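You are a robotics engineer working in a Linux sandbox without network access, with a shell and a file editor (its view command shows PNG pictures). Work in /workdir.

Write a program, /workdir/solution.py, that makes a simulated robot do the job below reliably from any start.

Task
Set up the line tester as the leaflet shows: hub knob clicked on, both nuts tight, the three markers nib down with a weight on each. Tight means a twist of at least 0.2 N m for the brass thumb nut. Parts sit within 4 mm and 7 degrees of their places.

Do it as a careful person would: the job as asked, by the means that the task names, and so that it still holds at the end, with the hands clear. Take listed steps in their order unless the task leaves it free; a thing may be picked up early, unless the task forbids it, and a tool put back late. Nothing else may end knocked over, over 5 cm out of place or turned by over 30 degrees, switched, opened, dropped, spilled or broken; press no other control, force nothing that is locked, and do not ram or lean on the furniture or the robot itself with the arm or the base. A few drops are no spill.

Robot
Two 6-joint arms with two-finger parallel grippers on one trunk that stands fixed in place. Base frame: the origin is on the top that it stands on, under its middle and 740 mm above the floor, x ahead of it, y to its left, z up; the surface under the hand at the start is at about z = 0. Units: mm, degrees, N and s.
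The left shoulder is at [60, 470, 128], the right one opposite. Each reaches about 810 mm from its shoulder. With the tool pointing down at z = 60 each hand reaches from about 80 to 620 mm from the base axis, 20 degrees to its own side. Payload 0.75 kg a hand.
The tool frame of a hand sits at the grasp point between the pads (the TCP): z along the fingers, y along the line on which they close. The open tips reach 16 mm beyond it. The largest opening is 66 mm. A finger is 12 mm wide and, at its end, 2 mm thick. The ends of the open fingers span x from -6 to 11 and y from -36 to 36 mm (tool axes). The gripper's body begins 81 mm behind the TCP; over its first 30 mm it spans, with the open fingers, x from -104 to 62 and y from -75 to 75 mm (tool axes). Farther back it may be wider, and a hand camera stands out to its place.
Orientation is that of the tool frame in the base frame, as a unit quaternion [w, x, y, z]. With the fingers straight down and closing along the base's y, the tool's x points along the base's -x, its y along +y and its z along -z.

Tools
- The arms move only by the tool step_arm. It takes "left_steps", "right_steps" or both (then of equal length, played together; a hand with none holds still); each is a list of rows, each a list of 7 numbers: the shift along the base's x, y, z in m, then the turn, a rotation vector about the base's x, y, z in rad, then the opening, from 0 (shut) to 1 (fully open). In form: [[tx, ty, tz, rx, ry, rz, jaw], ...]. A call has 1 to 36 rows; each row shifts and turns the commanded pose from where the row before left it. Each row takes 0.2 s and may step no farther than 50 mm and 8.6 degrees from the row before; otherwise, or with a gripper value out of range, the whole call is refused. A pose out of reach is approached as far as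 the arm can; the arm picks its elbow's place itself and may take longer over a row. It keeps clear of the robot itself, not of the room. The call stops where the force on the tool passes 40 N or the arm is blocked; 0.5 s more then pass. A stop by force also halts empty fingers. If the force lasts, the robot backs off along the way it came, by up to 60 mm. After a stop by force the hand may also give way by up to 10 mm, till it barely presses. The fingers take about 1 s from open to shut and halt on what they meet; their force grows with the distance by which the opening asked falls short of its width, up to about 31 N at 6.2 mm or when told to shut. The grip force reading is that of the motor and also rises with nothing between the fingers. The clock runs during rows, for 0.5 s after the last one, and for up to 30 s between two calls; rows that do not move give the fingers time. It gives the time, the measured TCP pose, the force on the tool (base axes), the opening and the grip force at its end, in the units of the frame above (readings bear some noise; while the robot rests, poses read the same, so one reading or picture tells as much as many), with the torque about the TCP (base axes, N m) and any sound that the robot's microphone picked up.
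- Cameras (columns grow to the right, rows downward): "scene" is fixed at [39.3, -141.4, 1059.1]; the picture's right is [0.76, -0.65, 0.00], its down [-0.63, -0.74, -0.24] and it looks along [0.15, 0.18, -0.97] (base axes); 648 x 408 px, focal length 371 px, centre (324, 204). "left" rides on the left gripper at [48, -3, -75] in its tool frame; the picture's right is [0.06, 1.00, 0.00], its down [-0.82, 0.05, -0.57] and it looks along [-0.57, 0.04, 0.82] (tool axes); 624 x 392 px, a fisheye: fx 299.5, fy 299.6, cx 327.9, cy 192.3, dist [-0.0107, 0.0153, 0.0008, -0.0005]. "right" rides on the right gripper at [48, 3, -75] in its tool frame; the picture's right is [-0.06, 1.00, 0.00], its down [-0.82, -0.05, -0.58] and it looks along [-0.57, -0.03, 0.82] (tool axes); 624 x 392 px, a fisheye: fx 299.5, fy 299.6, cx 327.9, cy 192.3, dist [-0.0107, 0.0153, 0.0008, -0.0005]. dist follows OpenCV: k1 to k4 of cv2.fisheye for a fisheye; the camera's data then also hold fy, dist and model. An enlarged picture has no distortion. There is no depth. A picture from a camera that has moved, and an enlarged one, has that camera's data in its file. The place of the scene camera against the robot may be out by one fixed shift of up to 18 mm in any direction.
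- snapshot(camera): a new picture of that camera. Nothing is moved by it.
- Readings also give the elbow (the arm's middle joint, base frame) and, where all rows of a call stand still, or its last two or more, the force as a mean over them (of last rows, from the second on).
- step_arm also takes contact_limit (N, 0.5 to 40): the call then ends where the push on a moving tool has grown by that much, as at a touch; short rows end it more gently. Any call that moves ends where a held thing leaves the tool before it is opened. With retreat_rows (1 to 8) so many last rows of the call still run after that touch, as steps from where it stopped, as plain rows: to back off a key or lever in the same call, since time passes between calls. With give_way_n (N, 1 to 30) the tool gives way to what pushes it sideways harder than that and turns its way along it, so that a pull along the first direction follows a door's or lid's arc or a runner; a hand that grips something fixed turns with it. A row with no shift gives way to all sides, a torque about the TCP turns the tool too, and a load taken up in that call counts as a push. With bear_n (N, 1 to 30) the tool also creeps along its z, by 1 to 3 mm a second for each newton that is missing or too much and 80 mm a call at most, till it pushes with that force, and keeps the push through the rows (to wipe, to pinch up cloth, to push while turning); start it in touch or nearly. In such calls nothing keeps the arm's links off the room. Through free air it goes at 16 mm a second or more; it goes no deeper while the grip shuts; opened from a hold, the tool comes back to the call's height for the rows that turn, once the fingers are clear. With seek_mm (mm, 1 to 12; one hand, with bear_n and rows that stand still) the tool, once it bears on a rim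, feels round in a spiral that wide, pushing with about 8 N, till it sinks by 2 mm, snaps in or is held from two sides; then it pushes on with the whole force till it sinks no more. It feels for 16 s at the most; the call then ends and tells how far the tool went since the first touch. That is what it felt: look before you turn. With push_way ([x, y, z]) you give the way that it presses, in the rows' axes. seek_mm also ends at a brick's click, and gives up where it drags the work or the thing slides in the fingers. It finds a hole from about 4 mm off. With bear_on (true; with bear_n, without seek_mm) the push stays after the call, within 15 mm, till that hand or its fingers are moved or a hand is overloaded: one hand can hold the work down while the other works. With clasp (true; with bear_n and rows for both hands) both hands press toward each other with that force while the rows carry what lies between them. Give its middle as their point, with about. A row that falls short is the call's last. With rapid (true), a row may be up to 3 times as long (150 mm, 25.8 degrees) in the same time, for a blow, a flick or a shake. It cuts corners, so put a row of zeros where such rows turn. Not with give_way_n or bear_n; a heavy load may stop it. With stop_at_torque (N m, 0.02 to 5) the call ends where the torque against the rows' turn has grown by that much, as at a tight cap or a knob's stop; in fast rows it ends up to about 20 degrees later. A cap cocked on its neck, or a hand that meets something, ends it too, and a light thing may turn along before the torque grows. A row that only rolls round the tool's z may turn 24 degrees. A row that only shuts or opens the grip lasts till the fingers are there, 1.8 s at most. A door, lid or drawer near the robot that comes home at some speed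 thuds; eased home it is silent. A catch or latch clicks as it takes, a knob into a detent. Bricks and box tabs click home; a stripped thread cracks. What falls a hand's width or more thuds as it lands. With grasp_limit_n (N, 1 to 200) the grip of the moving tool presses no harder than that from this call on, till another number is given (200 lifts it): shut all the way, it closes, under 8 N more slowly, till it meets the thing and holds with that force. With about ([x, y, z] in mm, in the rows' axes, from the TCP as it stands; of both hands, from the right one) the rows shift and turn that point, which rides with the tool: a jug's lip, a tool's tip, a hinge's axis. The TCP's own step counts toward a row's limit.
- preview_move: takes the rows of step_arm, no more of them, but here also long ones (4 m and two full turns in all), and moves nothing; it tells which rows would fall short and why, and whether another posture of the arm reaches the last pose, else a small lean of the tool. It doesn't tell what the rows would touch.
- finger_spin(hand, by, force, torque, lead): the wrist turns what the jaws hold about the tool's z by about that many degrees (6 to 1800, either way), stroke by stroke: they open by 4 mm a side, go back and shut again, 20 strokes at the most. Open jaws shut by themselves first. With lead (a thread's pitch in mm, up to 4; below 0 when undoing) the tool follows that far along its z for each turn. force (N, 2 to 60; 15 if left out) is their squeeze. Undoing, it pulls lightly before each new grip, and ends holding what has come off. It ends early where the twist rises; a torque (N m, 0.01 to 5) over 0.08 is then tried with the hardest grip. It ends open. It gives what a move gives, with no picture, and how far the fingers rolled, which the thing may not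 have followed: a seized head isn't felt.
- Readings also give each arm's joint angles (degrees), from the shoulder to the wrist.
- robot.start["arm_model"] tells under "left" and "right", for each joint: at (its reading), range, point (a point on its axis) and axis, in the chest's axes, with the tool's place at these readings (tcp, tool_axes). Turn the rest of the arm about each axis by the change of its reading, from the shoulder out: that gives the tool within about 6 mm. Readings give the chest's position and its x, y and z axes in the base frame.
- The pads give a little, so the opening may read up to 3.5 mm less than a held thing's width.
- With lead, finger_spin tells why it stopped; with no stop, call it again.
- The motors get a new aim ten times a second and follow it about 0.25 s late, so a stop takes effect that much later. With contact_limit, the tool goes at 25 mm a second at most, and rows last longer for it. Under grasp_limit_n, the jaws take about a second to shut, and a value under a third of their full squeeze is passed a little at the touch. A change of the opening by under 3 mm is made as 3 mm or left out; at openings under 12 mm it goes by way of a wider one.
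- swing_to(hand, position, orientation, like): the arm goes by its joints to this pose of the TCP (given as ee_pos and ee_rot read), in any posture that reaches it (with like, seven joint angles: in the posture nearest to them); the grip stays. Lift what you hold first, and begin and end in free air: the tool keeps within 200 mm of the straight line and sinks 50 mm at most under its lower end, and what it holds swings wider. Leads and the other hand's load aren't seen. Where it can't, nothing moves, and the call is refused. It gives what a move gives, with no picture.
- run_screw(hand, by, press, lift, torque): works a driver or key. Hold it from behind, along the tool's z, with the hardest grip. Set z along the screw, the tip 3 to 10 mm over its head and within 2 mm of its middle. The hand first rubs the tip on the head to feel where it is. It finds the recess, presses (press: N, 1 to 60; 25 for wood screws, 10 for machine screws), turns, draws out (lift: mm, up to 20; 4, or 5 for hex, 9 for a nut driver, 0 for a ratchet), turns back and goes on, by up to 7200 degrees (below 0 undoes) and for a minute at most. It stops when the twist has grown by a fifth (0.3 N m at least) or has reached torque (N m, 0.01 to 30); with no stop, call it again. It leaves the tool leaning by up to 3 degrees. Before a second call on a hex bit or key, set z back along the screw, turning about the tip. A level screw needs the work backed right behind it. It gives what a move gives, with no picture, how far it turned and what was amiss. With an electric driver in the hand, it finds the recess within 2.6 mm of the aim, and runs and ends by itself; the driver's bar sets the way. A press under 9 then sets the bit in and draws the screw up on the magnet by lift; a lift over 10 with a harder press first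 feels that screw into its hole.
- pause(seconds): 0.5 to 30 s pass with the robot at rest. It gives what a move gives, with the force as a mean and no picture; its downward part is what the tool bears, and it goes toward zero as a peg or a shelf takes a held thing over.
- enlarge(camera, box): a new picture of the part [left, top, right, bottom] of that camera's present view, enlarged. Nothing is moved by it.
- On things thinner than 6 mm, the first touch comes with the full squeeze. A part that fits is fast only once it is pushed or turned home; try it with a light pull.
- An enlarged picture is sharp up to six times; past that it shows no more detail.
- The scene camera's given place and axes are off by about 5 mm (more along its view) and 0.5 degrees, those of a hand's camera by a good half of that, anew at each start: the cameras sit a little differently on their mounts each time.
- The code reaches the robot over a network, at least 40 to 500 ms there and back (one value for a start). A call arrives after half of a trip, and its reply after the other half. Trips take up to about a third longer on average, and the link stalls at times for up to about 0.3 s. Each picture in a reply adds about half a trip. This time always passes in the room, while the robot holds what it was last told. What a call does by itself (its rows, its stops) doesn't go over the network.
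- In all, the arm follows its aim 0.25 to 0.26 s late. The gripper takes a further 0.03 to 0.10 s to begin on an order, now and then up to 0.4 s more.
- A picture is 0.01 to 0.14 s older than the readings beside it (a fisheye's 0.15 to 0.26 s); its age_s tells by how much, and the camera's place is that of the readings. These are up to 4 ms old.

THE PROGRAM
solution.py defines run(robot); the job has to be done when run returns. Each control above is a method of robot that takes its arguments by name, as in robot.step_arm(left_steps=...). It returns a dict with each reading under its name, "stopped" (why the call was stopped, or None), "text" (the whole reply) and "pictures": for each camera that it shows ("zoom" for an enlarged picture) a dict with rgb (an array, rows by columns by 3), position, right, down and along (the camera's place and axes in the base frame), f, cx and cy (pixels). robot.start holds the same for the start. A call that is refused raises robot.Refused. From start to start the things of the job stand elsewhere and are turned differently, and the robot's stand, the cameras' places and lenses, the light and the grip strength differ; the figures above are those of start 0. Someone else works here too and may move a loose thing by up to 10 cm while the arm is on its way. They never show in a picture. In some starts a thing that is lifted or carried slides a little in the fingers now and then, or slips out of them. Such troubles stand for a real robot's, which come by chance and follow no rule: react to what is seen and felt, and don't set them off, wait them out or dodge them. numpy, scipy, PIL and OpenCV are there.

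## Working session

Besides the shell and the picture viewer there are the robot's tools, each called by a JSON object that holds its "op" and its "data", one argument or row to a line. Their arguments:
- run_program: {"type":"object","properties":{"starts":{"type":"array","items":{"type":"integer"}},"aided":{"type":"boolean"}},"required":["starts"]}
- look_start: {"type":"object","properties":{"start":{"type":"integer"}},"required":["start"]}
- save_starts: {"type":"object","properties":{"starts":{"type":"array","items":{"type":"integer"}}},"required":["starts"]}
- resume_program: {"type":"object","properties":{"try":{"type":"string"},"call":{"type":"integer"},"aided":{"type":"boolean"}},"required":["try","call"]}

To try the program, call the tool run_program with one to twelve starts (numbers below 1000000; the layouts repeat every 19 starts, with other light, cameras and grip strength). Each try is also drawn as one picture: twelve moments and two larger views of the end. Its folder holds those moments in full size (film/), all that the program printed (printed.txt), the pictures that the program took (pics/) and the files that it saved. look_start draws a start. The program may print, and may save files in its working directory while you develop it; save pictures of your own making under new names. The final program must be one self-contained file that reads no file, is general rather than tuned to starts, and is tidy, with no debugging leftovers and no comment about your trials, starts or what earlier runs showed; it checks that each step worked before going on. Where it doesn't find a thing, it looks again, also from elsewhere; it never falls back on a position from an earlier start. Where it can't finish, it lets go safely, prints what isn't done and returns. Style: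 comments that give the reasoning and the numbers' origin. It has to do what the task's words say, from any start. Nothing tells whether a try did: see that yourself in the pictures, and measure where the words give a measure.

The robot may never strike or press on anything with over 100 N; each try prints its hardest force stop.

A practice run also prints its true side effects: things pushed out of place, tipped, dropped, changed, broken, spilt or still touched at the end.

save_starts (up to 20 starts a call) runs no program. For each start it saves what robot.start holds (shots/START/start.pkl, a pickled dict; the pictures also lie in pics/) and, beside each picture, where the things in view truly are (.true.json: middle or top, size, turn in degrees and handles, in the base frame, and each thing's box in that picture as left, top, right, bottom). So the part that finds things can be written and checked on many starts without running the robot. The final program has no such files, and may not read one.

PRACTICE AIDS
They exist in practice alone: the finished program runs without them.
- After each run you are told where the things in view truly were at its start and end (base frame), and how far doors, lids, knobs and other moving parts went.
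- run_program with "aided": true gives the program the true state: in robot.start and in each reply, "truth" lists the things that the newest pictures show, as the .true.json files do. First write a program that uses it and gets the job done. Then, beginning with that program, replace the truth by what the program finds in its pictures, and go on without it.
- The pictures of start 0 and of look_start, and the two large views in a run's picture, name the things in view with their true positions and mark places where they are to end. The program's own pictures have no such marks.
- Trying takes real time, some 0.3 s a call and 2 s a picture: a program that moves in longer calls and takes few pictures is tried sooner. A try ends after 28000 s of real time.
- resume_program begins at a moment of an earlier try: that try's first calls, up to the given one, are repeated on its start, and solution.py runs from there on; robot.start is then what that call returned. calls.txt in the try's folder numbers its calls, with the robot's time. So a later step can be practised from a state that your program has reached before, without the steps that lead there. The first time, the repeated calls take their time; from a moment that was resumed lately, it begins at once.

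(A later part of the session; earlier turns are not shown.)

```bash
cd /workdir; cat src/50_bench.py
```

```text
# ---------------------------------------------------------------------------
# The bench: what stands where, and the ways of the hands over it.
# ---------------------------------------------------------------------------

ODD_POSTURES = 1.2  # mm by which close-ups disagree, since they are taken with the wrist far round


class Bench:
    def __init__(self, robot):
        self.robot = robot
        self.hands = [Hand(robot, side) for side in ('right', 'left')]
        self.frame = None  # the tester's pose at the start
        self.scene = self.correction = None  # the fixed camera's view, and how far it is from its given place
        self.landmarks, self.holders, self.parts = [], [], []
        self.feared = []  # where missing parts may be; the hands keep clear of these too
        self.dots = collections.Counter()  # how often each hole's dot was seen in each colour
        self.chance = np.random.default_rng(0)  # so that a second search looks from other places
        # The top itself, the mast over the base frame's origin, and the arms' feet with the room that the robot keeps round them.
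        self.furniture = [Body([Box((-300, -900, -200), (900, 900, 0))]), Body([Drum(52, 0, 60), Drum(35, 60, 700)])]
        self.furniture += [Body([Drum(110, 0, 120), Drum(70, 120, 170)], pose(hand.kinematics.shoulder * [1, 1, 0]))
                           for hand in self.hands]

    @property
    def plate(self):
        return self.landmarks[1]

    def things(self, but=None):
        return [body for body in self.landmarks + self.holders + self.parts if body is not but]

    def other(self, hand):
        return self.hands[hand is self.hands[0]]

    def gaps(self, points, room, obstacles):
        """The least distance from the points to each obstacle that is within 30 mm or so."""
        gaps = [30.0]
        for body in obstacles:
            near = np.linalg.norm(points - body.centre, axis=1) < body.size + room + 30
            if near.any():
                gaps.append((body.distance(points[near]) - room[near]).min())
        return np.array(gaps)

    def clearance(self, hand, q):
        points, room = hand.skin(q, hand.width if hand.part else max(hand.jaw, hand.width))
        if hand.part:
            load = apply(hand.calibration.true_pose(q) @ hand.hold, surface(hand.part.kind))
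            points, room = np.vstack([points, load]), np.r_[room, np.zeros(len(load))]
        other = self.other(hand)
        obstacles = self.things(hand.part) + self.feared + self.furniture + [other.body(), *other.links()]
        return self.gaps(points, room, obstacles).min()

    def raised(self, hand, q, level):
        """The posture with the tool lifted to that level, and drawn in as far as reach demands."""
        T = hand.calibration.true_pose(q)
        if T[2, 3] < level:
            inward = unit((hand.kinematics.shoulder - T[:3, 3]) * [1, 1, 0])
            for pull in range(0, 200, 15):
                lifted = hand.calibration.joints_for(pose(pull * inward + (level - T[2, 3]) * Z) @ T, q, 1)
                if hand.kinematics.room(lifted) > 2:
                    return lifted
            return q - np.array([0, (level - T[2, 3]) / 400, 0, 0, 0, 0])
        return q

    def route(self, hand, goal):
        """The lowest way to a posture that keeps 20 mm from everything (less near its ends), and its shortfall.

        A shortfall of 1 leaves 4 mm in the open, and uses up the palm's own 7 mm of room near the ends.
        """
        ends = [(hand.calibration.true_pose(q)[:3, 3], self.clearance(hand, q)) for q in (hand.wanted, goal)]
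        # Where no height is free, the arm folds up for the swing, which takes it past the mast and the leaflet.
        folded = [np.r_[q[0], (hand.REST if q[4] > 0 else hand.LEVEL)[1:]] for q in (hand.wanted, goal)]
        detours = [(level, []) for level in (0, 110, 150, 190, 230, 270, 320, 370)]
        detours += itertools.product((0, 200, 300), (folded[:1], folded[1:], folded))
        best = None
        for level, via in detours:
            stops = [hand.wanted, self.raised(hand, hand.wanted, level), *via, self.raised(hand, goal, level), goal]
            way = [q for a, b in zip(stops, stops[1:]) for q in hand.swing(a, b)] or [goal]
            short = 0
            for q in way:
                here = hand.calibration.true_pose(q)[:3, 3]
                wanted = min(20, *(gap - 2 + 0.1 * length(here - end) for end, gap in ends))
                short = max(short, (wanted - self.clearance(hand, q)) / (8 + 0.4 * max(wanted, 0)))
                if best and short >= best[1]:
                    break
            else:
                best = way, short
            if short == 0:
                break
        return best

    def travel(self, hand, goal):
        hand.get_in_step()
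        if goal[4] * hand.wanted[4] < 0:  # rows cannot be trusted through a straight wrist
            this, that = (hand.REST, hand.LEVEL) if goal[4] < 0 else (hand.LEVEL, hand.REST)
            self.travel(hand, this)
            if not hand.swing_to(that):
                raise Trouble(f'the {hand.side} wrist does not bend over')
        way, short = self.route(hand, goal)
        if short > 1:
            raise NoWay(f'no free way for the {hand.side} arm')
        hand.trim = hand.trim / 2
        hand.follow(way, 3)

    def rest(self, hand):
        if length(hand.wanted - hand.REST) > 0.05:
            self.travel(hand, hand.REST)

    def register(self, view, doubt):
        """Moves a view to where the board and the base plate fit it. Returns the fit."""
        given, fits = view.T, []
        points, tangents = visible_edges(view, self.landmarks, self.holders + self.parts)
        if len(points) < 25:
            return None
        about, moves = doubt
        miss = np.sqrt(sum(np.mean(np.sum((view.project(apply(twist(move, about), points))
                                           - view.project(points)) ** 2, axis=1)) for move in moves))
        starts = search_turn(view, points, tangents, min(10, 3 * miss / view.f / DEG)) if miss > 6 else []
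        screens = view.screens
        for start in [np.eye(4), *starts]:
            motion = start
            for blur in (np.clip(2 * miss, 2.5, 7), 2):
                view.T, view.screens = inv(motion) @ given, [body.at(inv(motion) @ body.T) for body in screens]
                sight = (view, *visible_edges(view, self.landmarks, self.holders + self.parts, margin=1))
                fit = Fit([sight], 3 * moves, about, blur)
                motion = motion @ fit.motion
            surprise = length(np.linalg.solve(moves.T, difference(motion @ pose(about), pose(about)))) ** 2
            fits.append((fit, motion, surprise))
        # A shadow can pass for the board's edge, so a large correction needs many edges behind it.
        fit, motion, surprise = max(fits, key=lambda entry: entry[0].hits.sum() - entry[2] / 2)
        if fit.share < 0.4 or fit.hits.sum() < 20 + surprise:
            fit, motion = None, np.eye(4)
        view.T, view.screens = inv(motion) @ given, [body.at(inv(motion) @ body.T) for body in screens]
        return fit

    def locate(self, hand):
        """Learns from the tester in a wide picture where the hand truly is. Returns whether it could."""
        view = hand.picture(AHEAD, 0.95)
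        view.screens.append(self.other(hand).body())
        fit = self.register(view, (hand.T[:3, 3], hand.calibration.doubt(hand.q)))
        if fit:
            hand.calibration.learn(hand.q, view.T @ inv(hand.mount), (1 + 300 / fit.hits.sum()) * fit.spread)
        return fit is not None

    def find_tester(self, view):
        """Tries the board and the plate in every place within reach, facing the robot within 40 degrees."""
        edges = [line_ for body in (BOARD, PLATE) for line_ in body.shapes[0].edges(None, body.size / 16)]
        points, tangents = map(np.vstack, zip(*edges))
        maps = edge_maps(view, max(3, 11 * view.f / length(view.eye - 350 * X)))
        places = np.stack(np.meshgrid(np.arange(180, 560, 7), np.arange(-300, 300, 7), [0]), -1).reshape(-1, 1, 3)
        found = []
        for yaw in np.arange(-40, 40.1, 1.25) * DEG:
            score = edge_scores(view, maps, *view.normals(places + points @ rz(yaw).T, tangents @ rz(yaw).T)).mean(1)
            found.append((score.max(), pose(places[score.argmax(), 0], rz(yaw))))
        fits = []
        for _, frame in sorted(found, key=lambda entry: -entry[0])[:5]:
            sight = (view, *visible_edges(view, [BOARD.at(frame), PLATE.at(frame)], spacing=4))
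            fit = Fit([sight], freedom(np.eye(3) * 15, np.diag([0.7, 0.7, 2]) * DEG), frame[:3, 3], 3)
            moved = fit.motion @ frame
            fits.append((fit.share, pose(moved[:3, 3] * [1, 1, 0], rz(np.arctan2(moved[1, 0], moved[0, 0])))))
        share, frame = max(fits, key=lambda entry: entry[0])
        if share > 0.45:
            self.frame, self.landmarks = frame, [BOARD.at(frame), PLATE.at(frame)]
            self.holders = [body.at(frame) for body in HOLDERS + KEEP_OFF]
        return share > 0.45

    def overview(self):
        view = View(self.robot.snapshot(camera='scene')['pictures']['scene'])
        view.screens = self.arms()
        return view

    def look_for_tester(self):
        """With the arms at rest, then swung out of the picture, then swung in so that their cameras help."""
        for outward in (0, 50, -50):
            for hand, side in zip(self.hands, (-1, 1)):
                self.travel(hand, hand.REST + [side * outward * DEG, 0, 0, 0, 0, 0])
            views = [self.overview()] + [hand.picture(AHEAD, 0.95) for hand in self.hands if outward < 0]
            if any(map(self.find_tester, views)):
                return
        raise Trouble('the tester is not to be seen')

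    def vantage(self, hand, point, distance, slopes, swerve=0):
        """A posture from which the camera sees a point clear of the fingers, at the first slope that allows it."""
        toward = point - hand.kinematics.shoulder
        heading = rz(np.arctan2(toward[1], toward[0]) + swerve * DEG)
        for slope in slopes:
            eye = point - distance * (heading @ ry((90 + slope) * DEG))[:, 2]
            axes = heading @ ry((103 + slope) * DEG)
            q = hand.calibration.joints_for(pose(eye - axes @ hand.mount[:3, 3], axes), rounds=1)
            if eye[0] > 30 and hand.kinematics.room(q) > 5 and self.clearance(hand, q) > 20:
                return q
        return None

    def tour(self, hand, side, distance):
        """Seven postures that between them show one half of the bench best; the first is over the plate."""
        points = apply(self.frame, list(itertools.product(range(-280, 260, 25), range(0, side * 480, side * 25), [25])))
        spots = [(apply(self.frame, (-130, side * 110, 0)), 0)]
        spots += itertools.product(self.chance.choice(points, 30, replace=False), (-80, 0, 80))
        options = []
        for spot, swerve in spots:
            q = self.vantage(hand, spot, distance, (80, 68, 56), swerve)
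            if q is not None:
                camera = hand.calibration.true_pose(q) @ hand.mount
                local = apply(inv(camera), points)
                seen = np.all(np.abs(local[:, :2] - AHEAD[:2] * local[:, 2:]) < (0.95, 0.29) * local[:, 2:], axis=1)
                for body in self.holders:
                    seen[seen] = ~body.hides(points[seen], camera[:3, 3], 8)
                options.append((q, seen))
        # Parts mostly lie on the board or next to it. Each further view of a place is worth a third.
        worth, stops = np.where(self.landmarks[0].distance(points) < 50, 1, 0.4), []
        for k in range(min(7, len(options))):
            q, seen = max(options, key=lambda option: worth @ option[1]) if k else options[0]
            worth = np.where(seen, worth / 3, worth)
            stops.append(q)
        for k in range(1, len(stops)):
            stops[k:] = sorted(stops[k:], key=lambda q: length((q - stops[k - 1]) * [2, 2, 2, 1, 1, 1]))
        return stops

    def arms(self):
        return [body for hand in self.hands for body in (hand.body(), *hand.links())]

    def from_above(self, point, radius):
        """The fixed camera's picture of so many mm round a point, or None if that is out of its view."""
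        half = radius * self.scene.f / apply(inv(self.scene.T), point)[2] * self.scene.size / self.scene.size[1]
        box = np.clip(self.scene.project(point) + [-half, half], 0, self.scene.size)
        if np.any(box[1] - box[0] < 30):
            return None
        view = View(self.robot.enlarge(camera='scene', box=box.astype(int).ravel().tolist())['pictures']['zoom'])
        view.T, view.screens = self.correction @ view.T, self.arms()
        return view

    def scene_views(self):
        self.scene = self.overview()
        given = self.scene.T
        self.register(self.scene, (self.frame[:3, 3], any_way(8, 0.4)))
        self.correction = self.scene.T @ inv(given)
        views = [view for y in (-330, -110, 110, 330) if (view := self.from_above(apply(self.frame, (-20, y, 0)), 210))]
        fit = Fit([(view, *visible_edges(view, self.landmarks, self.holders + self.parts)) for view in views],
                  any_way(4, 0.3), self.frame[:3, 3], 2.5)
        self.correction = inv(fit.motion) @ self.correction
        for view in views:
            view.T = inv(fit.motion) @ view.T
        return views

    def follow_plate(self):
        """The base plate stands loose and slides at about 5 N, with all that is on it."""
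        view, plate = self.from_above(self.plate.centre, 180), self.plate
        sight = (view, *visible_edges(view, [plate], self.things(plate), 4, margin=4))
        fits = [Fit([sight], freedom([5 * X, 5 * Y], [3 * DEG * Z]), plate.centre, blur) for blur in (2, 6, 14)]
        fit = max(fits, key=lambda fit: fit.share)
        if fit.share > 0.5 and fit.count > 60 and np.abs(apply(fit.motion @ plate.T - plate.T, plate.corners)).max() > 0.8:
            for body in [plate, *(part for part in self.parts if part.mounted)]:
                body.T = fit.motion @ body.T
        return fit

    def hand_views(self, hand, postures):
        """From each posture, three pictures side by side."""
        views, hand.jaw = [], OPEN
        for q in postures:
            try:
                self.travel(hand, q)
            except NoWay:
                continue
            if hand.mount is hand.given_mount:
                hand.find_own_fingers()
            self.locate(hand)
            views += [(hand.picture(AHEAD + x * X, 0.37), hand.q) for x in (-0.66, 0, 0.66)]
        for view, q in views:  # by now the arm is better known than it was at the first pictures
            T = hand.calibration.true_pose(q, hand.calibration.lasting_state())
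            view.T, view.screens = T @ hand.mount, [hand.body().at(T)]
        return [view for view, _ in views]

    def heights(self, points, bodies):
        """The top of the highest of these level bodies under each point."""
        top = np.zeros(len(points))
        for body in bodies:
            for shape in body.solids:
                z = shape.hulls[0][:, 2].max()
                over = shape.distance(apply(inv(body.T), points) * [1, 1, 0] + (z - 0.1) * Z) < 0
                top[over] = np.maximum(top[over], body.T[2, 3] + z)
        return top

    def rise(self, part):
        """How far a part is lifted straight up, to come clear of a block or a post that holds it."""
        points = apply(part.T, surface(part.kind))
        fixed = [body for body in self.things(part) if body not in self.parts or body.mounted]
        return max(35, self.heights(points, fixed).max() - points[:, 2].min() + 20)

    def is_borne(self, part):
        """Whether a part could rest so, give or take half the board's thickness: on something, and propped up if it leans."""
        points = apply(part.T, surface(part.kind))
        if min(body.distance(points).min() for body in (self.furniture[0], self.landmarks[0], self.holders[-1])) < -4.4:
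            return False
        gap = np.min([body.distance(points) for body in [self.furniture[0], *self.things(part)]], axis=0)
        return gap.min() < 4.5 and (np.ptp(points[gap < gap.min() + 3.5, 2]) > 5.5 or not 0.12 < abs(part.T[2, 2]) < 0.99)

    def fit_resting(self, part, views, slack):
        fit = fit_part(part, views, self.things(part), leeway(part, 4), max(2.5, 5 * slack), slack)
        if 0.98 < abs(part.T[2, 2]) < 0.9999 and part.size < 40:  # small parts lean by 20 degrees or not at all
            upright = align(part.T[:3, 2], np.sign(part.T[2, 2]) * Z)
            part.T = twist(np.r_[0, 0, 0, rotvec(upright)], part.centre) @ part.T
            fit = fit_part(part, views, self.things(part), leeway(part, 2), 5 * slack, slack)
        self.ground(part)
        return fit

    def ground(self, part, within=4.5):
        """What a small part rests on tells its height better than pictures from above do."""
        gap = apply(part.T, part.corners)[:, 2].min() - self.heights(part.centre[None], self.landmarks)[0]
        if -7 < gap < within and part.size < 40 and not 0.12 < abs(part.T[2, 2]) < 0.99:
            part.T = shift(z=-gap) @ part.T

    def find_parts(self, views, kinds, seldom=False, near=None):
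        """What in the views may be a missing part of these kinds, the likeliest first."""
        kinds = [kind for kind in kinds if self.missing(kind)]
        if not kinds:
            return []
        middle, half = ((-20, 0), (280, 480)) if near is None else (apply(inv(self.frame), near), (36, 36))
        grid = np.stack(np.meshgrid(*(np.arange(m - h, m + h, CELL) for m, h in zip(middle, half)), indexing='ij'), -1)
        cells = apply(self.frame, np.insert(grid, 2, 0, axis=2).reshape(-1, 3))
        level = [part for part in self.parts if part.kind in FLAT]
        tops = cells + (self.heights(cells, self.landmarks + self.holders + level)[:, None] + 14) * Z
        shown = [view.shows(tops, self.things() + self.furniture[1:], border=12) for view in views]
        for view in views:
            view.explain(self.things())
        # Pictures from the same place tell the same, so a cell counts in the one it is most central in.
        off = [np.where(mask, np.abs(view.project(tops) / view.size - 0.5).max(1), 9) for view, mask in zip(views, shown)]
        for (a, view), (b, other) in itertools.permutations(enumerate(views), 2):
            if length(view.eye - other.eye) < 20:
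                shown[a] &= off[a] <= off[b]
        free = np.all([body.distance(tops) > 12 for body in self.holders[len(HOLDERS):] + self.furniture[1:]], axis=0)
        shown = [(mask & free).reshape(grid.shape[:2]) for mask in shown]
        cells[:, 2] = self.heights(cells, self.landmarks + level)
        facing = np.arctan2(self.frame[1, 0], self.frame[0, 0])
        stances = [kind.at(resting(kind, tilt * DEG, facing + 2 * np.pi * k / count, lift * Z)) for kind in kinds
                   for tilt, lift, count in [*kind.stances, *(kind.seldom if seldom else ())] for k in range(count)]
        found = []
        for guess, seen_in in likely_parts(views, stances, cells.reshape(*grid.shape[:2], 3), shown, 9 if near is None else 3):
            for part in look_alikes(guess):
                fit = self.fit_resting(part, seen_in, 0.4 if near is None else ODD_POSTURES)
                part.evidence = fit.evidence / len(seen_in) ** 0.5
                if part.evidence > -8 and self.is_borne(part):
                    found.append(part)
        return sorted(found, key=lambda part: -part.evidence)

    def admit(self, part):
        """Adds a part to the known ones, if one of its kind is missing and its place is free."""
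        points = apply(part.T, surface(part.kind))
        if self.missing(part.kind) and all(other.distance(points).min() > -3 for other in self.parts):
            self.parts.append(part)
        return part in self.parts

    def missing(self, kind):
        return kind.count - sum(part.kind is kind for part in self.parts)

    def survey(self):
        """Finds all loose parts anew, with all three cameras."""
        views = []
        for hand, side in zip(self.hands, (-1, 1)):
            self.rest(self.other(hand))
            views += self.hand_views(hand, self.tour(hand, side, 335))
        self.rest(self.hands[1])
        views += self.scene_views()
        for view, y in itertools.product(views, HOLES):
            dot = apply(self.plate.T, circle(2, PLATE_TOP + 0.5, 8, (DOT_X, y))[0])
            if view.shows(dot, self.things(), 1).all():
                self.dots[y, view.colour(dot)] += 1
        self.identify(views)

    def identify(self, views):
        """Large parts first: what is found no longer distracts from the rest, hence the repeats."""
        former, inspected = [part for part in self.parts if not part.mounted], []
        self.parts = [part for part in self.parts if part.mounted]
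        self.feared = former + [kind.at(self.frame @ pose(hole)) for hole in BLOCK_HOLES for kind in MARKERS.values()]

        def weigh(suspects):
            def is_new(part):
                return all(length(part.centre - spot) > 14 for spot in inspected)
            while admitted := [part for part in suspects if is_new(part) and self.admit(part)]:
                suspects = [part for part in suspects if part not in admitted and len(inspected) < 14]
                # Chance likenesses reach an evidence of about 10; which end is which shows only from near.
                for part in admitted:
                    if part.evidence < 14 or abs(part.T[2, 2]) < 0.99:
                        inspected.append(part.centre)
                        self.inspect(part)

        for kinds, seldom, least in ((FLAT, False, 2), (FLAT, True, 2), (SMALL, False, 6), (SMALL, False, 4)):
            weigh([part for part in self.find_parts(views, kinds, seldom) if part.evidence > least])
        for part in former:
            part.evidence = 0
        weigh(self.feared)
        weigh(self.find_parts(views, SMALL, True))
        self.feared = [part for part in self.feared if self.missing(part.kind) and part not in self.parts]

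    def close_views(self, part):
        """Pictures of a part from three sides, as far apart as the nearer arm can manage."""
        hand = min(self.hands, key=lambda hand: length(hand.kinematics.shoulder - part.centre))
        self.rest(self.other(hand))
        views, ways, hand.jaw = [], [], OPEN
        postures = [self.vantage(hand, part.centre, 190 + part.size, slopes, swerve)
                    for slopes in ((52, 64), (78, 90)) for swerve in range(-105, 106, 35)]
        eyes = [(q, (hand.calibration.true_pose(q) @ hand.mount)[:3, 3]) for q in postures if q is not None]
        eyes = [(q, unit(eye - part.centre)) for q, eye in eyes if not any(
            body.hides(part.centre[None] + 12 * unit(eye - part.centre), eye, 3)[0] for body in self.things(part)[1:])]
        for _ in range(min(3, len(eyes))):
            q, way = max(eyes, key=lambda eye: min([angle(eye[1], way) for way in ways] or [abs(eye[1] @ part.T[:3, 2])]))
            ways.append(way)
            with contextlib.suppress(NoWay):
                self.travel(hand, q)
                self.locate(hand)
                views.append(hand.look(part.centre, 60 + part.size))
        return views

    def confirm(self, part, guesses, references=()):
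        """Whether a close look shows the part within a few mm of one of these poses. Corrects its pose.

        Parts next to it may be given as references; it is then measured against these, to about 0.5 mm.
        """
        views, fits = self.close_views(part), []
        for view in views:
            sight = (view, *visible_edges(view, references, [body for body in self.things() if body not in references]))
            view.T = inv(Fit([sight], any_way(1.5, 0.2), part.centre, 5).motion) @ view.T
            view.explain(self.things(part))
        for guess in map(part.at, guesses):
            fit = fit_part(guess, views, self.things(part), any_way(2, 2), 7, 0.4 if references else ODD_POSTURES)
            fits.append((fit, guess.T))
        fit, part.T = max(fits, key=lambda entry: entry[0].evidence)
        part.evidence = fit.evidence / 3 ** 0.5
        return part.evidence > 10

    def inspect(self, part):
        """Looks closely at a doubtful part, and puts in its place what is truly there, if anything."""
        views = self.close_views(part)
        if views or part.evidence < 10:
            self.parts.remove(part)
        if views:
            found = self.find_parts(views, FLAT if part.kind in FLAT else SMALL, True, part.centre)
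            any(self.admit(other) for other in found if other.evidence > 10)
```

```bash
cd /workdir; cat src/70_job.py
```

```text
# ---------------------------------------------------------------------------
# Handling: taking a part, and putting it on. Each is measured in the hand's own camera just before
# the last few cm, so that the arm's errors cancel.
# ---------------------------------------------------------------------------

STROKE = 165 * DEG  # the last joint stops at 175 degrees either way
# Readings of twist, in N m: the 0.2 asked for plus the wrist's friction of 0.04, and the most that a weak grip bears.
TIGHT, AMPLE = 0.24, 0.29
PLAY = 2.2  # mm by which a weight leans off when its marker's nib is right in the middle: the bush has play on both sides


class Fitter:
    def __init__(self, bench):
        self.bench, self.planner = bench, Planner(bench)

    def go_to(self, hand, tool, like=Hand.REST):
        self.bench.rest(self.bench.other(hand))
        self.bench.travel(hand, hand.joints_for(tool, like))

    def best_hand(self, part, hold):
        """The hand that has the easier way to hold a part so where it is, and its tool's pose."""
        (_, tool), hand = min(((self.planner.station(hand, part, part.T, hold, 35, 2), hand) for hand in self.bench.hands),
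                              key=lambda entry: entry[0][0])
        if tool is None:
            raise Trouble(f'no way to the {part.name}')
        return hand, tool

    def settle(self, hand, tool, within, point=PAD, tries=6, run_up=12):
        """Brings the tool down to a pose until a point of it is within so many mm, sideways."""
        for k in range(tries):
            hand.approach(tool, run_up)
            miss = apply(hand.T, point) - apply(tool, point)
            if length(miss[:2]) < within * (1 + k / 8) and abs(miss[2]) < 2:
                break

    def measure(self, hand, part, mm=3, up=np.inf):
        """Fits a resting part in a fresh close-up. Where it is, 70 % or more of its edges show.

        One picture tells the distance only by the part's size, so its height may be held to within up mm.
        """
        believed, level = part.T, part.centre[2]
        view = hand.look(part.centre, 55 + part.size)
        fit = refit(part, view, self.bench.things(part), leeway(part, mm))
        sight, change = part.centre - view.eye, part.centre[2] - level
        part.T = pose(sight / sight[2] * (np.clip(change, -up, up) - change)) @ part.T if fit.share >= 0.4 else believed
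        return fit.share >= 0.4

    def check_grip(self, hand, part=None):
        """The pads give, so the opening reads up to 3.5 mm less than the part's width."""
        part = part or hand.part
        if not max(span(part, hand.hold) - 8, 0.5) < hand.width < span(part, hand.hold) + 3:
            raise Trouble(f'the {part.name} is not squarely in the fingers')

    def measure_hold(self, hand):
        """Fits the part between the fingers: it can slide along the pads and swivel between them."""
        self.check_grip(hand)
        part = hand.part
        view = hand.look(apply(hand.T @ hand.hold, part.middle), 45 + part.size)
        x, y, z = hand.T[:3, :3].T
        pad = apply(hand.T, PAD)
        moves = freedom([3 * x, 0.5 * y, 3 * z], np.array([0.5 * x, 5 * y, 0.5 * z]) * DEG)
        moves[:, :3] += np.cross(moves[:, 3:], part.centre - pad)
        believed, best = part.T, 0.4
        for swivel in (0, 15, -15, 30, -30, 45, -45, 60, -60):
            part.T = twist(np.r_[0, 0, 0, swivel * DEG * y], pad) @ believed
            share = refit(part, view, self.bench.things(part), moves).share - 0.1 * bool(swivel)
            if share > best:
                best, hand.hold = share, inv(hand.T) @ part.T
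            if best > 0.6:
                break
        part.T = hand.T @ hand.hold

    def over(self, part, tool):
        """How far the tool must rise for the fingertips to be level with the part's top."""
        return apply(part.T, part.corners)[:, 2].max() - apply(tool, PAD)[2] + 9

    def grip(self, hand, part, tool):
        grip, over = inv(part.T) @ tool, self.over(part, tool)
        hand.jaw = min(OPEN, span(part, inv(grip)) + SPARE)
        self.go_to(hand, shift(z=over + 20) @ tool)
        if not self.measure(hand, part, up=3 if self.bench.locate(hand) else 7):
            raise Trouble(f'the {part.name} is not where it was')
        tool = part.T @ grip
        self.settle(hand, shift(z=over + 3) @ tool, 1.2)
        hand.glide(tool)
        miss = hand.T[:3, 3] - tool[:3, 3]
        if length(miss) > 7:
            raise Trouble(f'something is in the way beside the {part.name}')
        if length(miss[:2]) > 1.4 or abs(miss[2]) > 2:
            self.settle(hand, tool, 1.4, tries=3)
        hand.set_jaw(0)
        hand.hold = inv(hand.T) @ part.T
        self.check_grip(hand, part)
        hand.part, hand.source, hand.taken_at = part, part.T, tool
        # The pads centre the part, and square its axis (the bridge's length) to themselves.
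        middle, axis = apply(hand.hold, part.middle), hand.hold[:3, 1 if part.kind is BRIDGE else 2]
        square = axis * (Y if abs(axis[1]) > 0.7 else X + Z)
        hand.hold = twist(np.r_[-middle * Y, rotvec(align(axis, square))], middle) @ hand.hold

    def pick(self, hand, part, tool):
        self.grip(hand, part, tool)
        hand.glide(shift(z=self.bench.rise(part)) @ hand.taken_at, still=3)
        if (hand.aim - hand.T)[2, 3] > 15:  # friction and the heaviest part leave it 11 mm behind
            hand.glide(hand.taken_at)
            hand.part = None
            raise Trouble(f'the {part.name} is held fast')
        self.measure_hold(hand)

    def lower(self, hand, tool, depth, point):
        """Lowers the last depth mm to a pose. Where the part stands on a rim, it is led round in small circles.

        The arm is soft, 0.45 N a mm, so a command 3 to 20 mm too deep is a light push. A weight
        gets no circles: through its marker they would turn the turntable under the other two.
        """
        radii = () if hand.part.kind is WEIGHT else (1, 1.9, 2.8)
        for level in [level for level in (depth - 8, depth - 26) if level > 0] + [-3]:
            hand.glide(shift(z=level) @ tool, 6)
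            for radius in (*radii, None):
                if (apply(hand.T, point) - apply(tool, point))[2] < max(level, -0.5) + 4:
                    break
                if radius is None:
                    return False
                turns = np.arange(1, 12) * np.pi / 4
                hand.follow([hand.joints_for(shift(radius * np.cos(a), radius * np.sin(a), level) @ tool)
                             for a in turns] + [hand.joints_for(shift(z=level) @ tool)])
        return True

    def hover(self, hand, tool, mouth, rise):
        """A pose above tool, drawn aside so that the camera sees the mouth past the part, 11 degrees off the tool's axis."""
        above = shift(z=rise) @ tool
        x, _, z = apply(inv(above), mouth) - hand.mount[:3, 3]
        aside = pose(np.clip(x + 0.19 * z, -26, 0) * unit(tool[:3, 0] * [1, 1, 0])) @ above
        q = hand.calibration.joints_for(aside)
        return aside if hand.part.size < 40 and hand.kinematics.room(q) > 2 and self.bench.clearance(hand, q) > 10 else above

    def tool_for(self, hand, part, place, hold, rise):
        for slack in (1, 3, 6):
            tool = self.planner.station(hand, part, place, hold, rise, slack)[1]
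            if tool is not None:
                return tool
        raise Trouble(f'the {part.name} sits too far askew in the fingers')

    def displacement(self, hand, host, mouth):
        """How far a host seems to be off its place, at its mouth and at its middle; these differ where it leans."""
        if not host:
            return np.zeros((2, 3))
        before, points = host.T, np.array([mouth, np.r_[mouth[:2], host.centre[2]]])
        self.measure(hand, host, 1.5)
        motion, host.T = host.T @ inv(before), before
        return apply(motion, points) - points

    def put(self, hand, place, depth=0, host=None):
        """Lowers the held part to a place, of which the last depth mm are on or in the host."""
        part, mouth = hand.part, apply(place, depth * Z)
        for _ in range(4):
            planned = self.tool_for(hand, part, place, hand.hold, depth + 15)
            aim = planned @ hand.hold
            self.go_to(hand, self.hover(hand, planned, mouth, depth + 20))
            self.bench.locate(hand)
            self.measure_hold(hand)
            tool, foot = aim @ inv(hand.hold), hand.hold[:3, 3]
            if angle(tool[:3, 2], planned[:3, 2]) > 5 * DEG:  # the part has swivelled; 5 degrees swing the palm by its 7 mm of room
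                continue
            entry, end = (pose(step) @ tool for step in self.displacement(hand, host, mouth))
            hand.approach(shift(z=depth + 10) @ entry)
            if not depth:
                return hand.glide(shift(z=-3) @ end, 6)
            self.settle(hand, shift(z=depth + 4) @ entry, 0.6, foot)
            if self.lower(hand, end, depth, foot):
                return
            hand.glide(shift(z=depth + 20) @ end)
        raise Trouble(f'the {part.name} does not go down onto its place')

    def let_go(self, hand, fall=0):
        """Opens, rises clear, and looks where the part has come to rest."""
        part, hand.part = hand.part, None
        part.T = hand.T @ hand.hold
        hand.set_jaw(span(part, hand.hold) + SPARE)
        hand.glide(shift(z=self.over(part, hand.T) + 20) @ hand.aim, still=3)
        part.T = shift(z=-fall) @ part.T
        if not self.measure(hand, part):
            raise Trouble(f'the {part.name} is not where it was put')
        self.bench.ground(part, 8)

    def straighten(self, hand, lean):
        """Leads a marker upright by its weight, lifted just off it, and on to the other side, which drags the nib to the middle."""
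        weight, hand.part = hand.part, None  # it stays on its marker, whatever happens
        foot, way = hand.hold[:3, 3], -unit(lean)
        goal = hand.source[:3, 3] + (length(lean) + PLAY) * way
        tool = pose(goal + 4 * Z, align(hand.source[:3, 2], Z) @ hand.source[:3, :3]) @ inv(hand.hold)
        hand.glide(shift(z=4) @ hand.aim)
        short = 1.5  # it is crept up on, since going too far drags the nib too far
        tool = pose(-short * way) @ tool
        for _ in range(8):
            hand.glide(tool, 2, 2)
            short = (goal - apply(hand.T, foot)) @ way
            if short < 0.4:
                break
            tool = pose(min(0.7 * short, 1) * way) @ tool
        hand.part = weight

    def press_home(self, knob):
        """Presses on the knob's top with the shut fingers; gripped by its sides, it slides in them first."""
        hold = pose(TIP, ry(np.pi)) @ shift(z=-knob.height)
        for force in (27, 30, 30):
            if any(hand.snaps for hand in self.bench.hands):
                return
            hand, tool = self.best_hand(knob, hold)
            self.go_to(hand, shift(z=25) @ tool)
            hand.set_jaw(0)
            self.settle(hand, shift(z=5) @ tool, 2, TIP)
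            hand.glide(shift(z=-2) @ tool, 3)
            hand.play([np.zeros(6)] * 25, bear_n=force, push_way=[0, 0, -1])
            hand.lose_track()
            hand.get_in_step()
            hand.glide(shift(z=25) @ tool)
            hand.set_jaw(knob.width + SPARE)
            if not self.measure(hand, knob):
                raise Trouble('the hub knob is not on the hub')
        if not any(hand.snaps for hand in self.bench.hands):
            print('hub knob: no click was heard, but it has borne 30 N, and a push fit takes 25 N at the most')

    def grip_anew(self, hand, nut, off):
        """Lets go of a nut, turns the wrist back, and takes the nut again so far off the wrist's axis."""
        hand.set_jaw(NUT.width + SPARE)
        hand.get_in_step()
        hand.roll(-STROKE - hand.wanted[5], still=2)
        self.measure(hand, nut, 1.5, up=1)
        tool = pose(nut.T[:3, 3], align(hand.aim[:3, 2], -Z) @ hand.aim[:3, :3]) @ shift(-off, 0, -PAD[2] - NUT.grips[0])
        miss = (hand.T - tool)[:3, 3]
        if length(miss[:2]) > 1.2 or abs(miss[2]) > 2:
            self.settle(hand, tool, 1.2)
        hand.slacken()
        hand.set_jaw(0)
        self.check_grip(hand, nut)

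    def wring(self, hand):
        """Adds a little turn at a time, till the twist is ample or the nut rolls off the pads. Returns the most it came to."""
        width, most = hand.width, 0
        for _ in range(12):
            hand.roll((1.5 if hand.twist > 0.12 else 3) * DEG, still=3)  # the wrist winds up by 0.13 N m a degree
            most = max(most, hand.twist)
            if most > AMPLE or hand.width < width - 1.5:
                break
        return most

    def tighten(self, hand, seat, height):
        """Runs the held nut down that height in strokes of the wrist, slowly at the end, and twists it tight."""
        nut, hand.part, enough = hand.part, None, AMPLE  # from here on it hangs on its post, whatever happens
        nut.T = seat
        for _ in range(20):
            before = hand.q[5]
            runs = hand.roll(STROKE - before, 15 if height > 1.3 * PITCH else 5, stop_at_torque=0.17)
            height -= (hand.q[5] - before) / (2 * np.pi) * PITCH
            nut.T = shift(*nut.T[:2, 3], seat[2, 3] + max(height, 0))
            if not runs:
                self.grip_anew(hand, nut, PAD[0])
                if self.wring(hand) > enough:
                    break
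                enough = max(enough - 0.02, TIGHT)
            self.grip_anew(hand, nut, 0)
        else:
            raise Trouble('the nut does not get tight')
        hand.part, hand.hold = nut, inv(hand.T) @ nut.T

    def pick_card(self, hand, card, hold, tool):
        """Pinches the rim from above at a slant, and lets the card tip into line with the pads as it rises."""
        back = backward(tool)
        hand.jaw = CARD_TAKE
        self.go_to(hand, pose(26 * back + 25 * Z) @ tool, hand.LEVEL)
        self.bench.locate(hand)
        grip = inv(card.T) @ tool
        if not self.measure(hand, card):
            raise Trouble('the card is not where it was')
        tool = card.T @ grip
        self.settle(hand, pose(22 * back) @ tool, 2)
        hand.glide(tool, 5)
        hand.set_jaw(0)
        hand.part, hand.hold, hand.source, hand.taken_at = card, hold, card.T, tool
        pad, pivot = apply(tool, PAD), card.centre - STAND_RADIUS * back
        tip = rotvec(align(card.T[:3, 2], (tool @ hold)[:3, 2]))
        arc = [pose(pivot - pad + rot(share * tip) @ (pad - pivot)) @ tool for share in eased(10)]
        hand.follow([hand.joints_for(T) for T in arc], 0)
        hand.glide(shift(z=25) @ arc[-1])
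        self.check_grip(hand)

    def watch_card(self, hand, watcher):
        """The holding hand's camera sees the card edge on, so the other hand looks for it."""
        self.check_grip(hand)
        card = hand.part
        card.T = hand.T @ hand.hold
        view = watcher.look(card.centre, 115)
        view.screens.append(hand.body())
        if refit(card, view, self.bench.things(card), any_way(4, 1.5)).share < 0.4:
            raise Trouble('the card does not show where the fingers should have it')
        hand.hold = inv(hand.T) @ card.T

    def thread_card(self, hand, watcher, aim):
        """Lowers the tilted card till its far rim lies on the turntable, and draws its hole against the hub."""
        for _ in range(5):
            self.watch_card(hand, watcher)
            self.settle(hand, shift(z=10) @ aim @ inv(hand.hold), 0.6, hand.hold[:3, 3])
            self.watch_card(hand, watcher)
            tool = aim @ inv(hand.hold)
            hand.glide(shift(z=-1) @ tool, 4, 2)
            self.watch_card(hand, watcher)
            miss = (hand.part.T - aim)[:3, 3]
            if length(miss[:2]) < 1.5 and miss[2] < 2.5:  # the hole's play and the hub's bevel make 2 mm
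                return hand.glide(pose(1.2 * backward(tool) - 2 * Z) @ tool, 1, 2)
        raise Trouble('the card does not go over the hub')

    def card_has_sunk(self, watcher, card, back):
        """Whether the near rim has followed the lower finger down, or the card hangs on the hub's top."""
        held, fits = card.T, []
        for tip in (0, 4, 7.5, 11):
            card.T = twist(np.r_[0, 0, 0, tip * DEG * np.cross(Z, back)], (held[:3, 3] - 78 * back) * [1, 1, 0] + 37 * Z) @ held
            view = fits[0][2] if fits else watcher.look(card.centre, 115)
            view.screens = [watcher.body(), self.bench.other(watcher).body()]
            fits.append((refit(card, view, self.bench.things(card), any_way(2, 1.5)).share, card.T, view))
        card.T = max(fits, key=lambda fit: fit[0])[1]
        return card.T[2, 3] < min(held[2, 3] - 4, 53)

    def put_card(self, hand, seat):
        """Threads the card over the hub, lets the near rim down by opening, and draws the finger out from under it."""
        bench, card, watcher = self.bench, hand.part, self.bench.other(hand)
        tool = self.planner.card_place(hand, seat, hand.hold, [card], 2)[1]
        if tool is None:
            raise Trouble('no room for the hand beside the turntable')
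        aim = tool @ hand.hold
        self.go_to(hand, shift(z=25) @ tool, hand.LEVEL)
        card.T = hand.T @ hand.hold
        post = bench.vantage(watcher, aim[:3, 3], 260, (85, 78, 71, 64, 57, 50))
        if post is None:
            raise Trouble('no place from which to watch the card')
        watcher.jaw = OPEN
        bench.travel(watcher, post)
        bench.locate(watcher)
        for _ in range(4):
            self.thread_card(hand, watcher, aim)
            for opening in (14, CARD_LEAVE):
                hand.set_jaw(opening)
            if self.card_has_sunk(watcher, card, backward(tool)):
                break
            hand.set_jaw(0)
        else:
            raise Trouble('the card hangs on the hub')
        hand.part, card.T = None, seat
        hand.glide(pose(26 * backward(tool)) @ hand.aim, 4, 3)
        if not self.measure(watcher, card):
            raise Trouble('the card does not lie on the turntable')

    def set_aside(self, hand):
        """Sets the held part down where that is easiest: where it came from, or on a free spot."""
        part = hand.part
        if hand.T[2, 3] < 220:  # it may still be on a post
            hand.glide(shift(z=self.bench.rise(part.at(hand.T @ hand.hold))) @ hand.aim)
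        places = [hand.source] + self.planner.free_places(part, part.kind not in FLAT)
        place = min(places, key=lambda T: self.planner.station(hand, part, T, hand.hold, 35)[0] + 3 * (T is not hand.source))
        rise = self.bench.rise(part.at(place))
        self.put(hand, place, rise - 20 if rise > 40 else 0)
        self.let_go(hand)

    def take_back(self, hand):
        """Undoes the pick without measuring; the arm is soft enough for a part that has slid."""
        like = hand.LEVEL if hand.part.kind is CARD else hand.REST
        self.go_to(hand, shift(z=self.bench.rise(hand.part.at(hand.source)) + 25) @ hand.taken_at, like)
        hand.glide(hand.taken_at, 5)

    def free(self, hand):
        """Empties a hand without dropping anything, and takes it out of the way."""
        for way in (self.set_aside, self.take_back):
            if hand.part and (way == self.take_back if hand.part.kind is CARD else hand.width > 2):
                with contextlib.suppress(Trouble):
                    way(hand)
        hand.part = None
        if not hand.jaw:
            hand.set_jaw(hand.width + SPARE)
        for step in [26 * backward(hand.T)] * int(abs(hand.T[2, 1]) > 0.5) + [40 * Z] * int(hand.T[2, 3] < 220):
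            with contextlib.suppress(Trouble):
                hand.glide(pose(step) @ hand.aim)
        self.bench.rest(hand)
```

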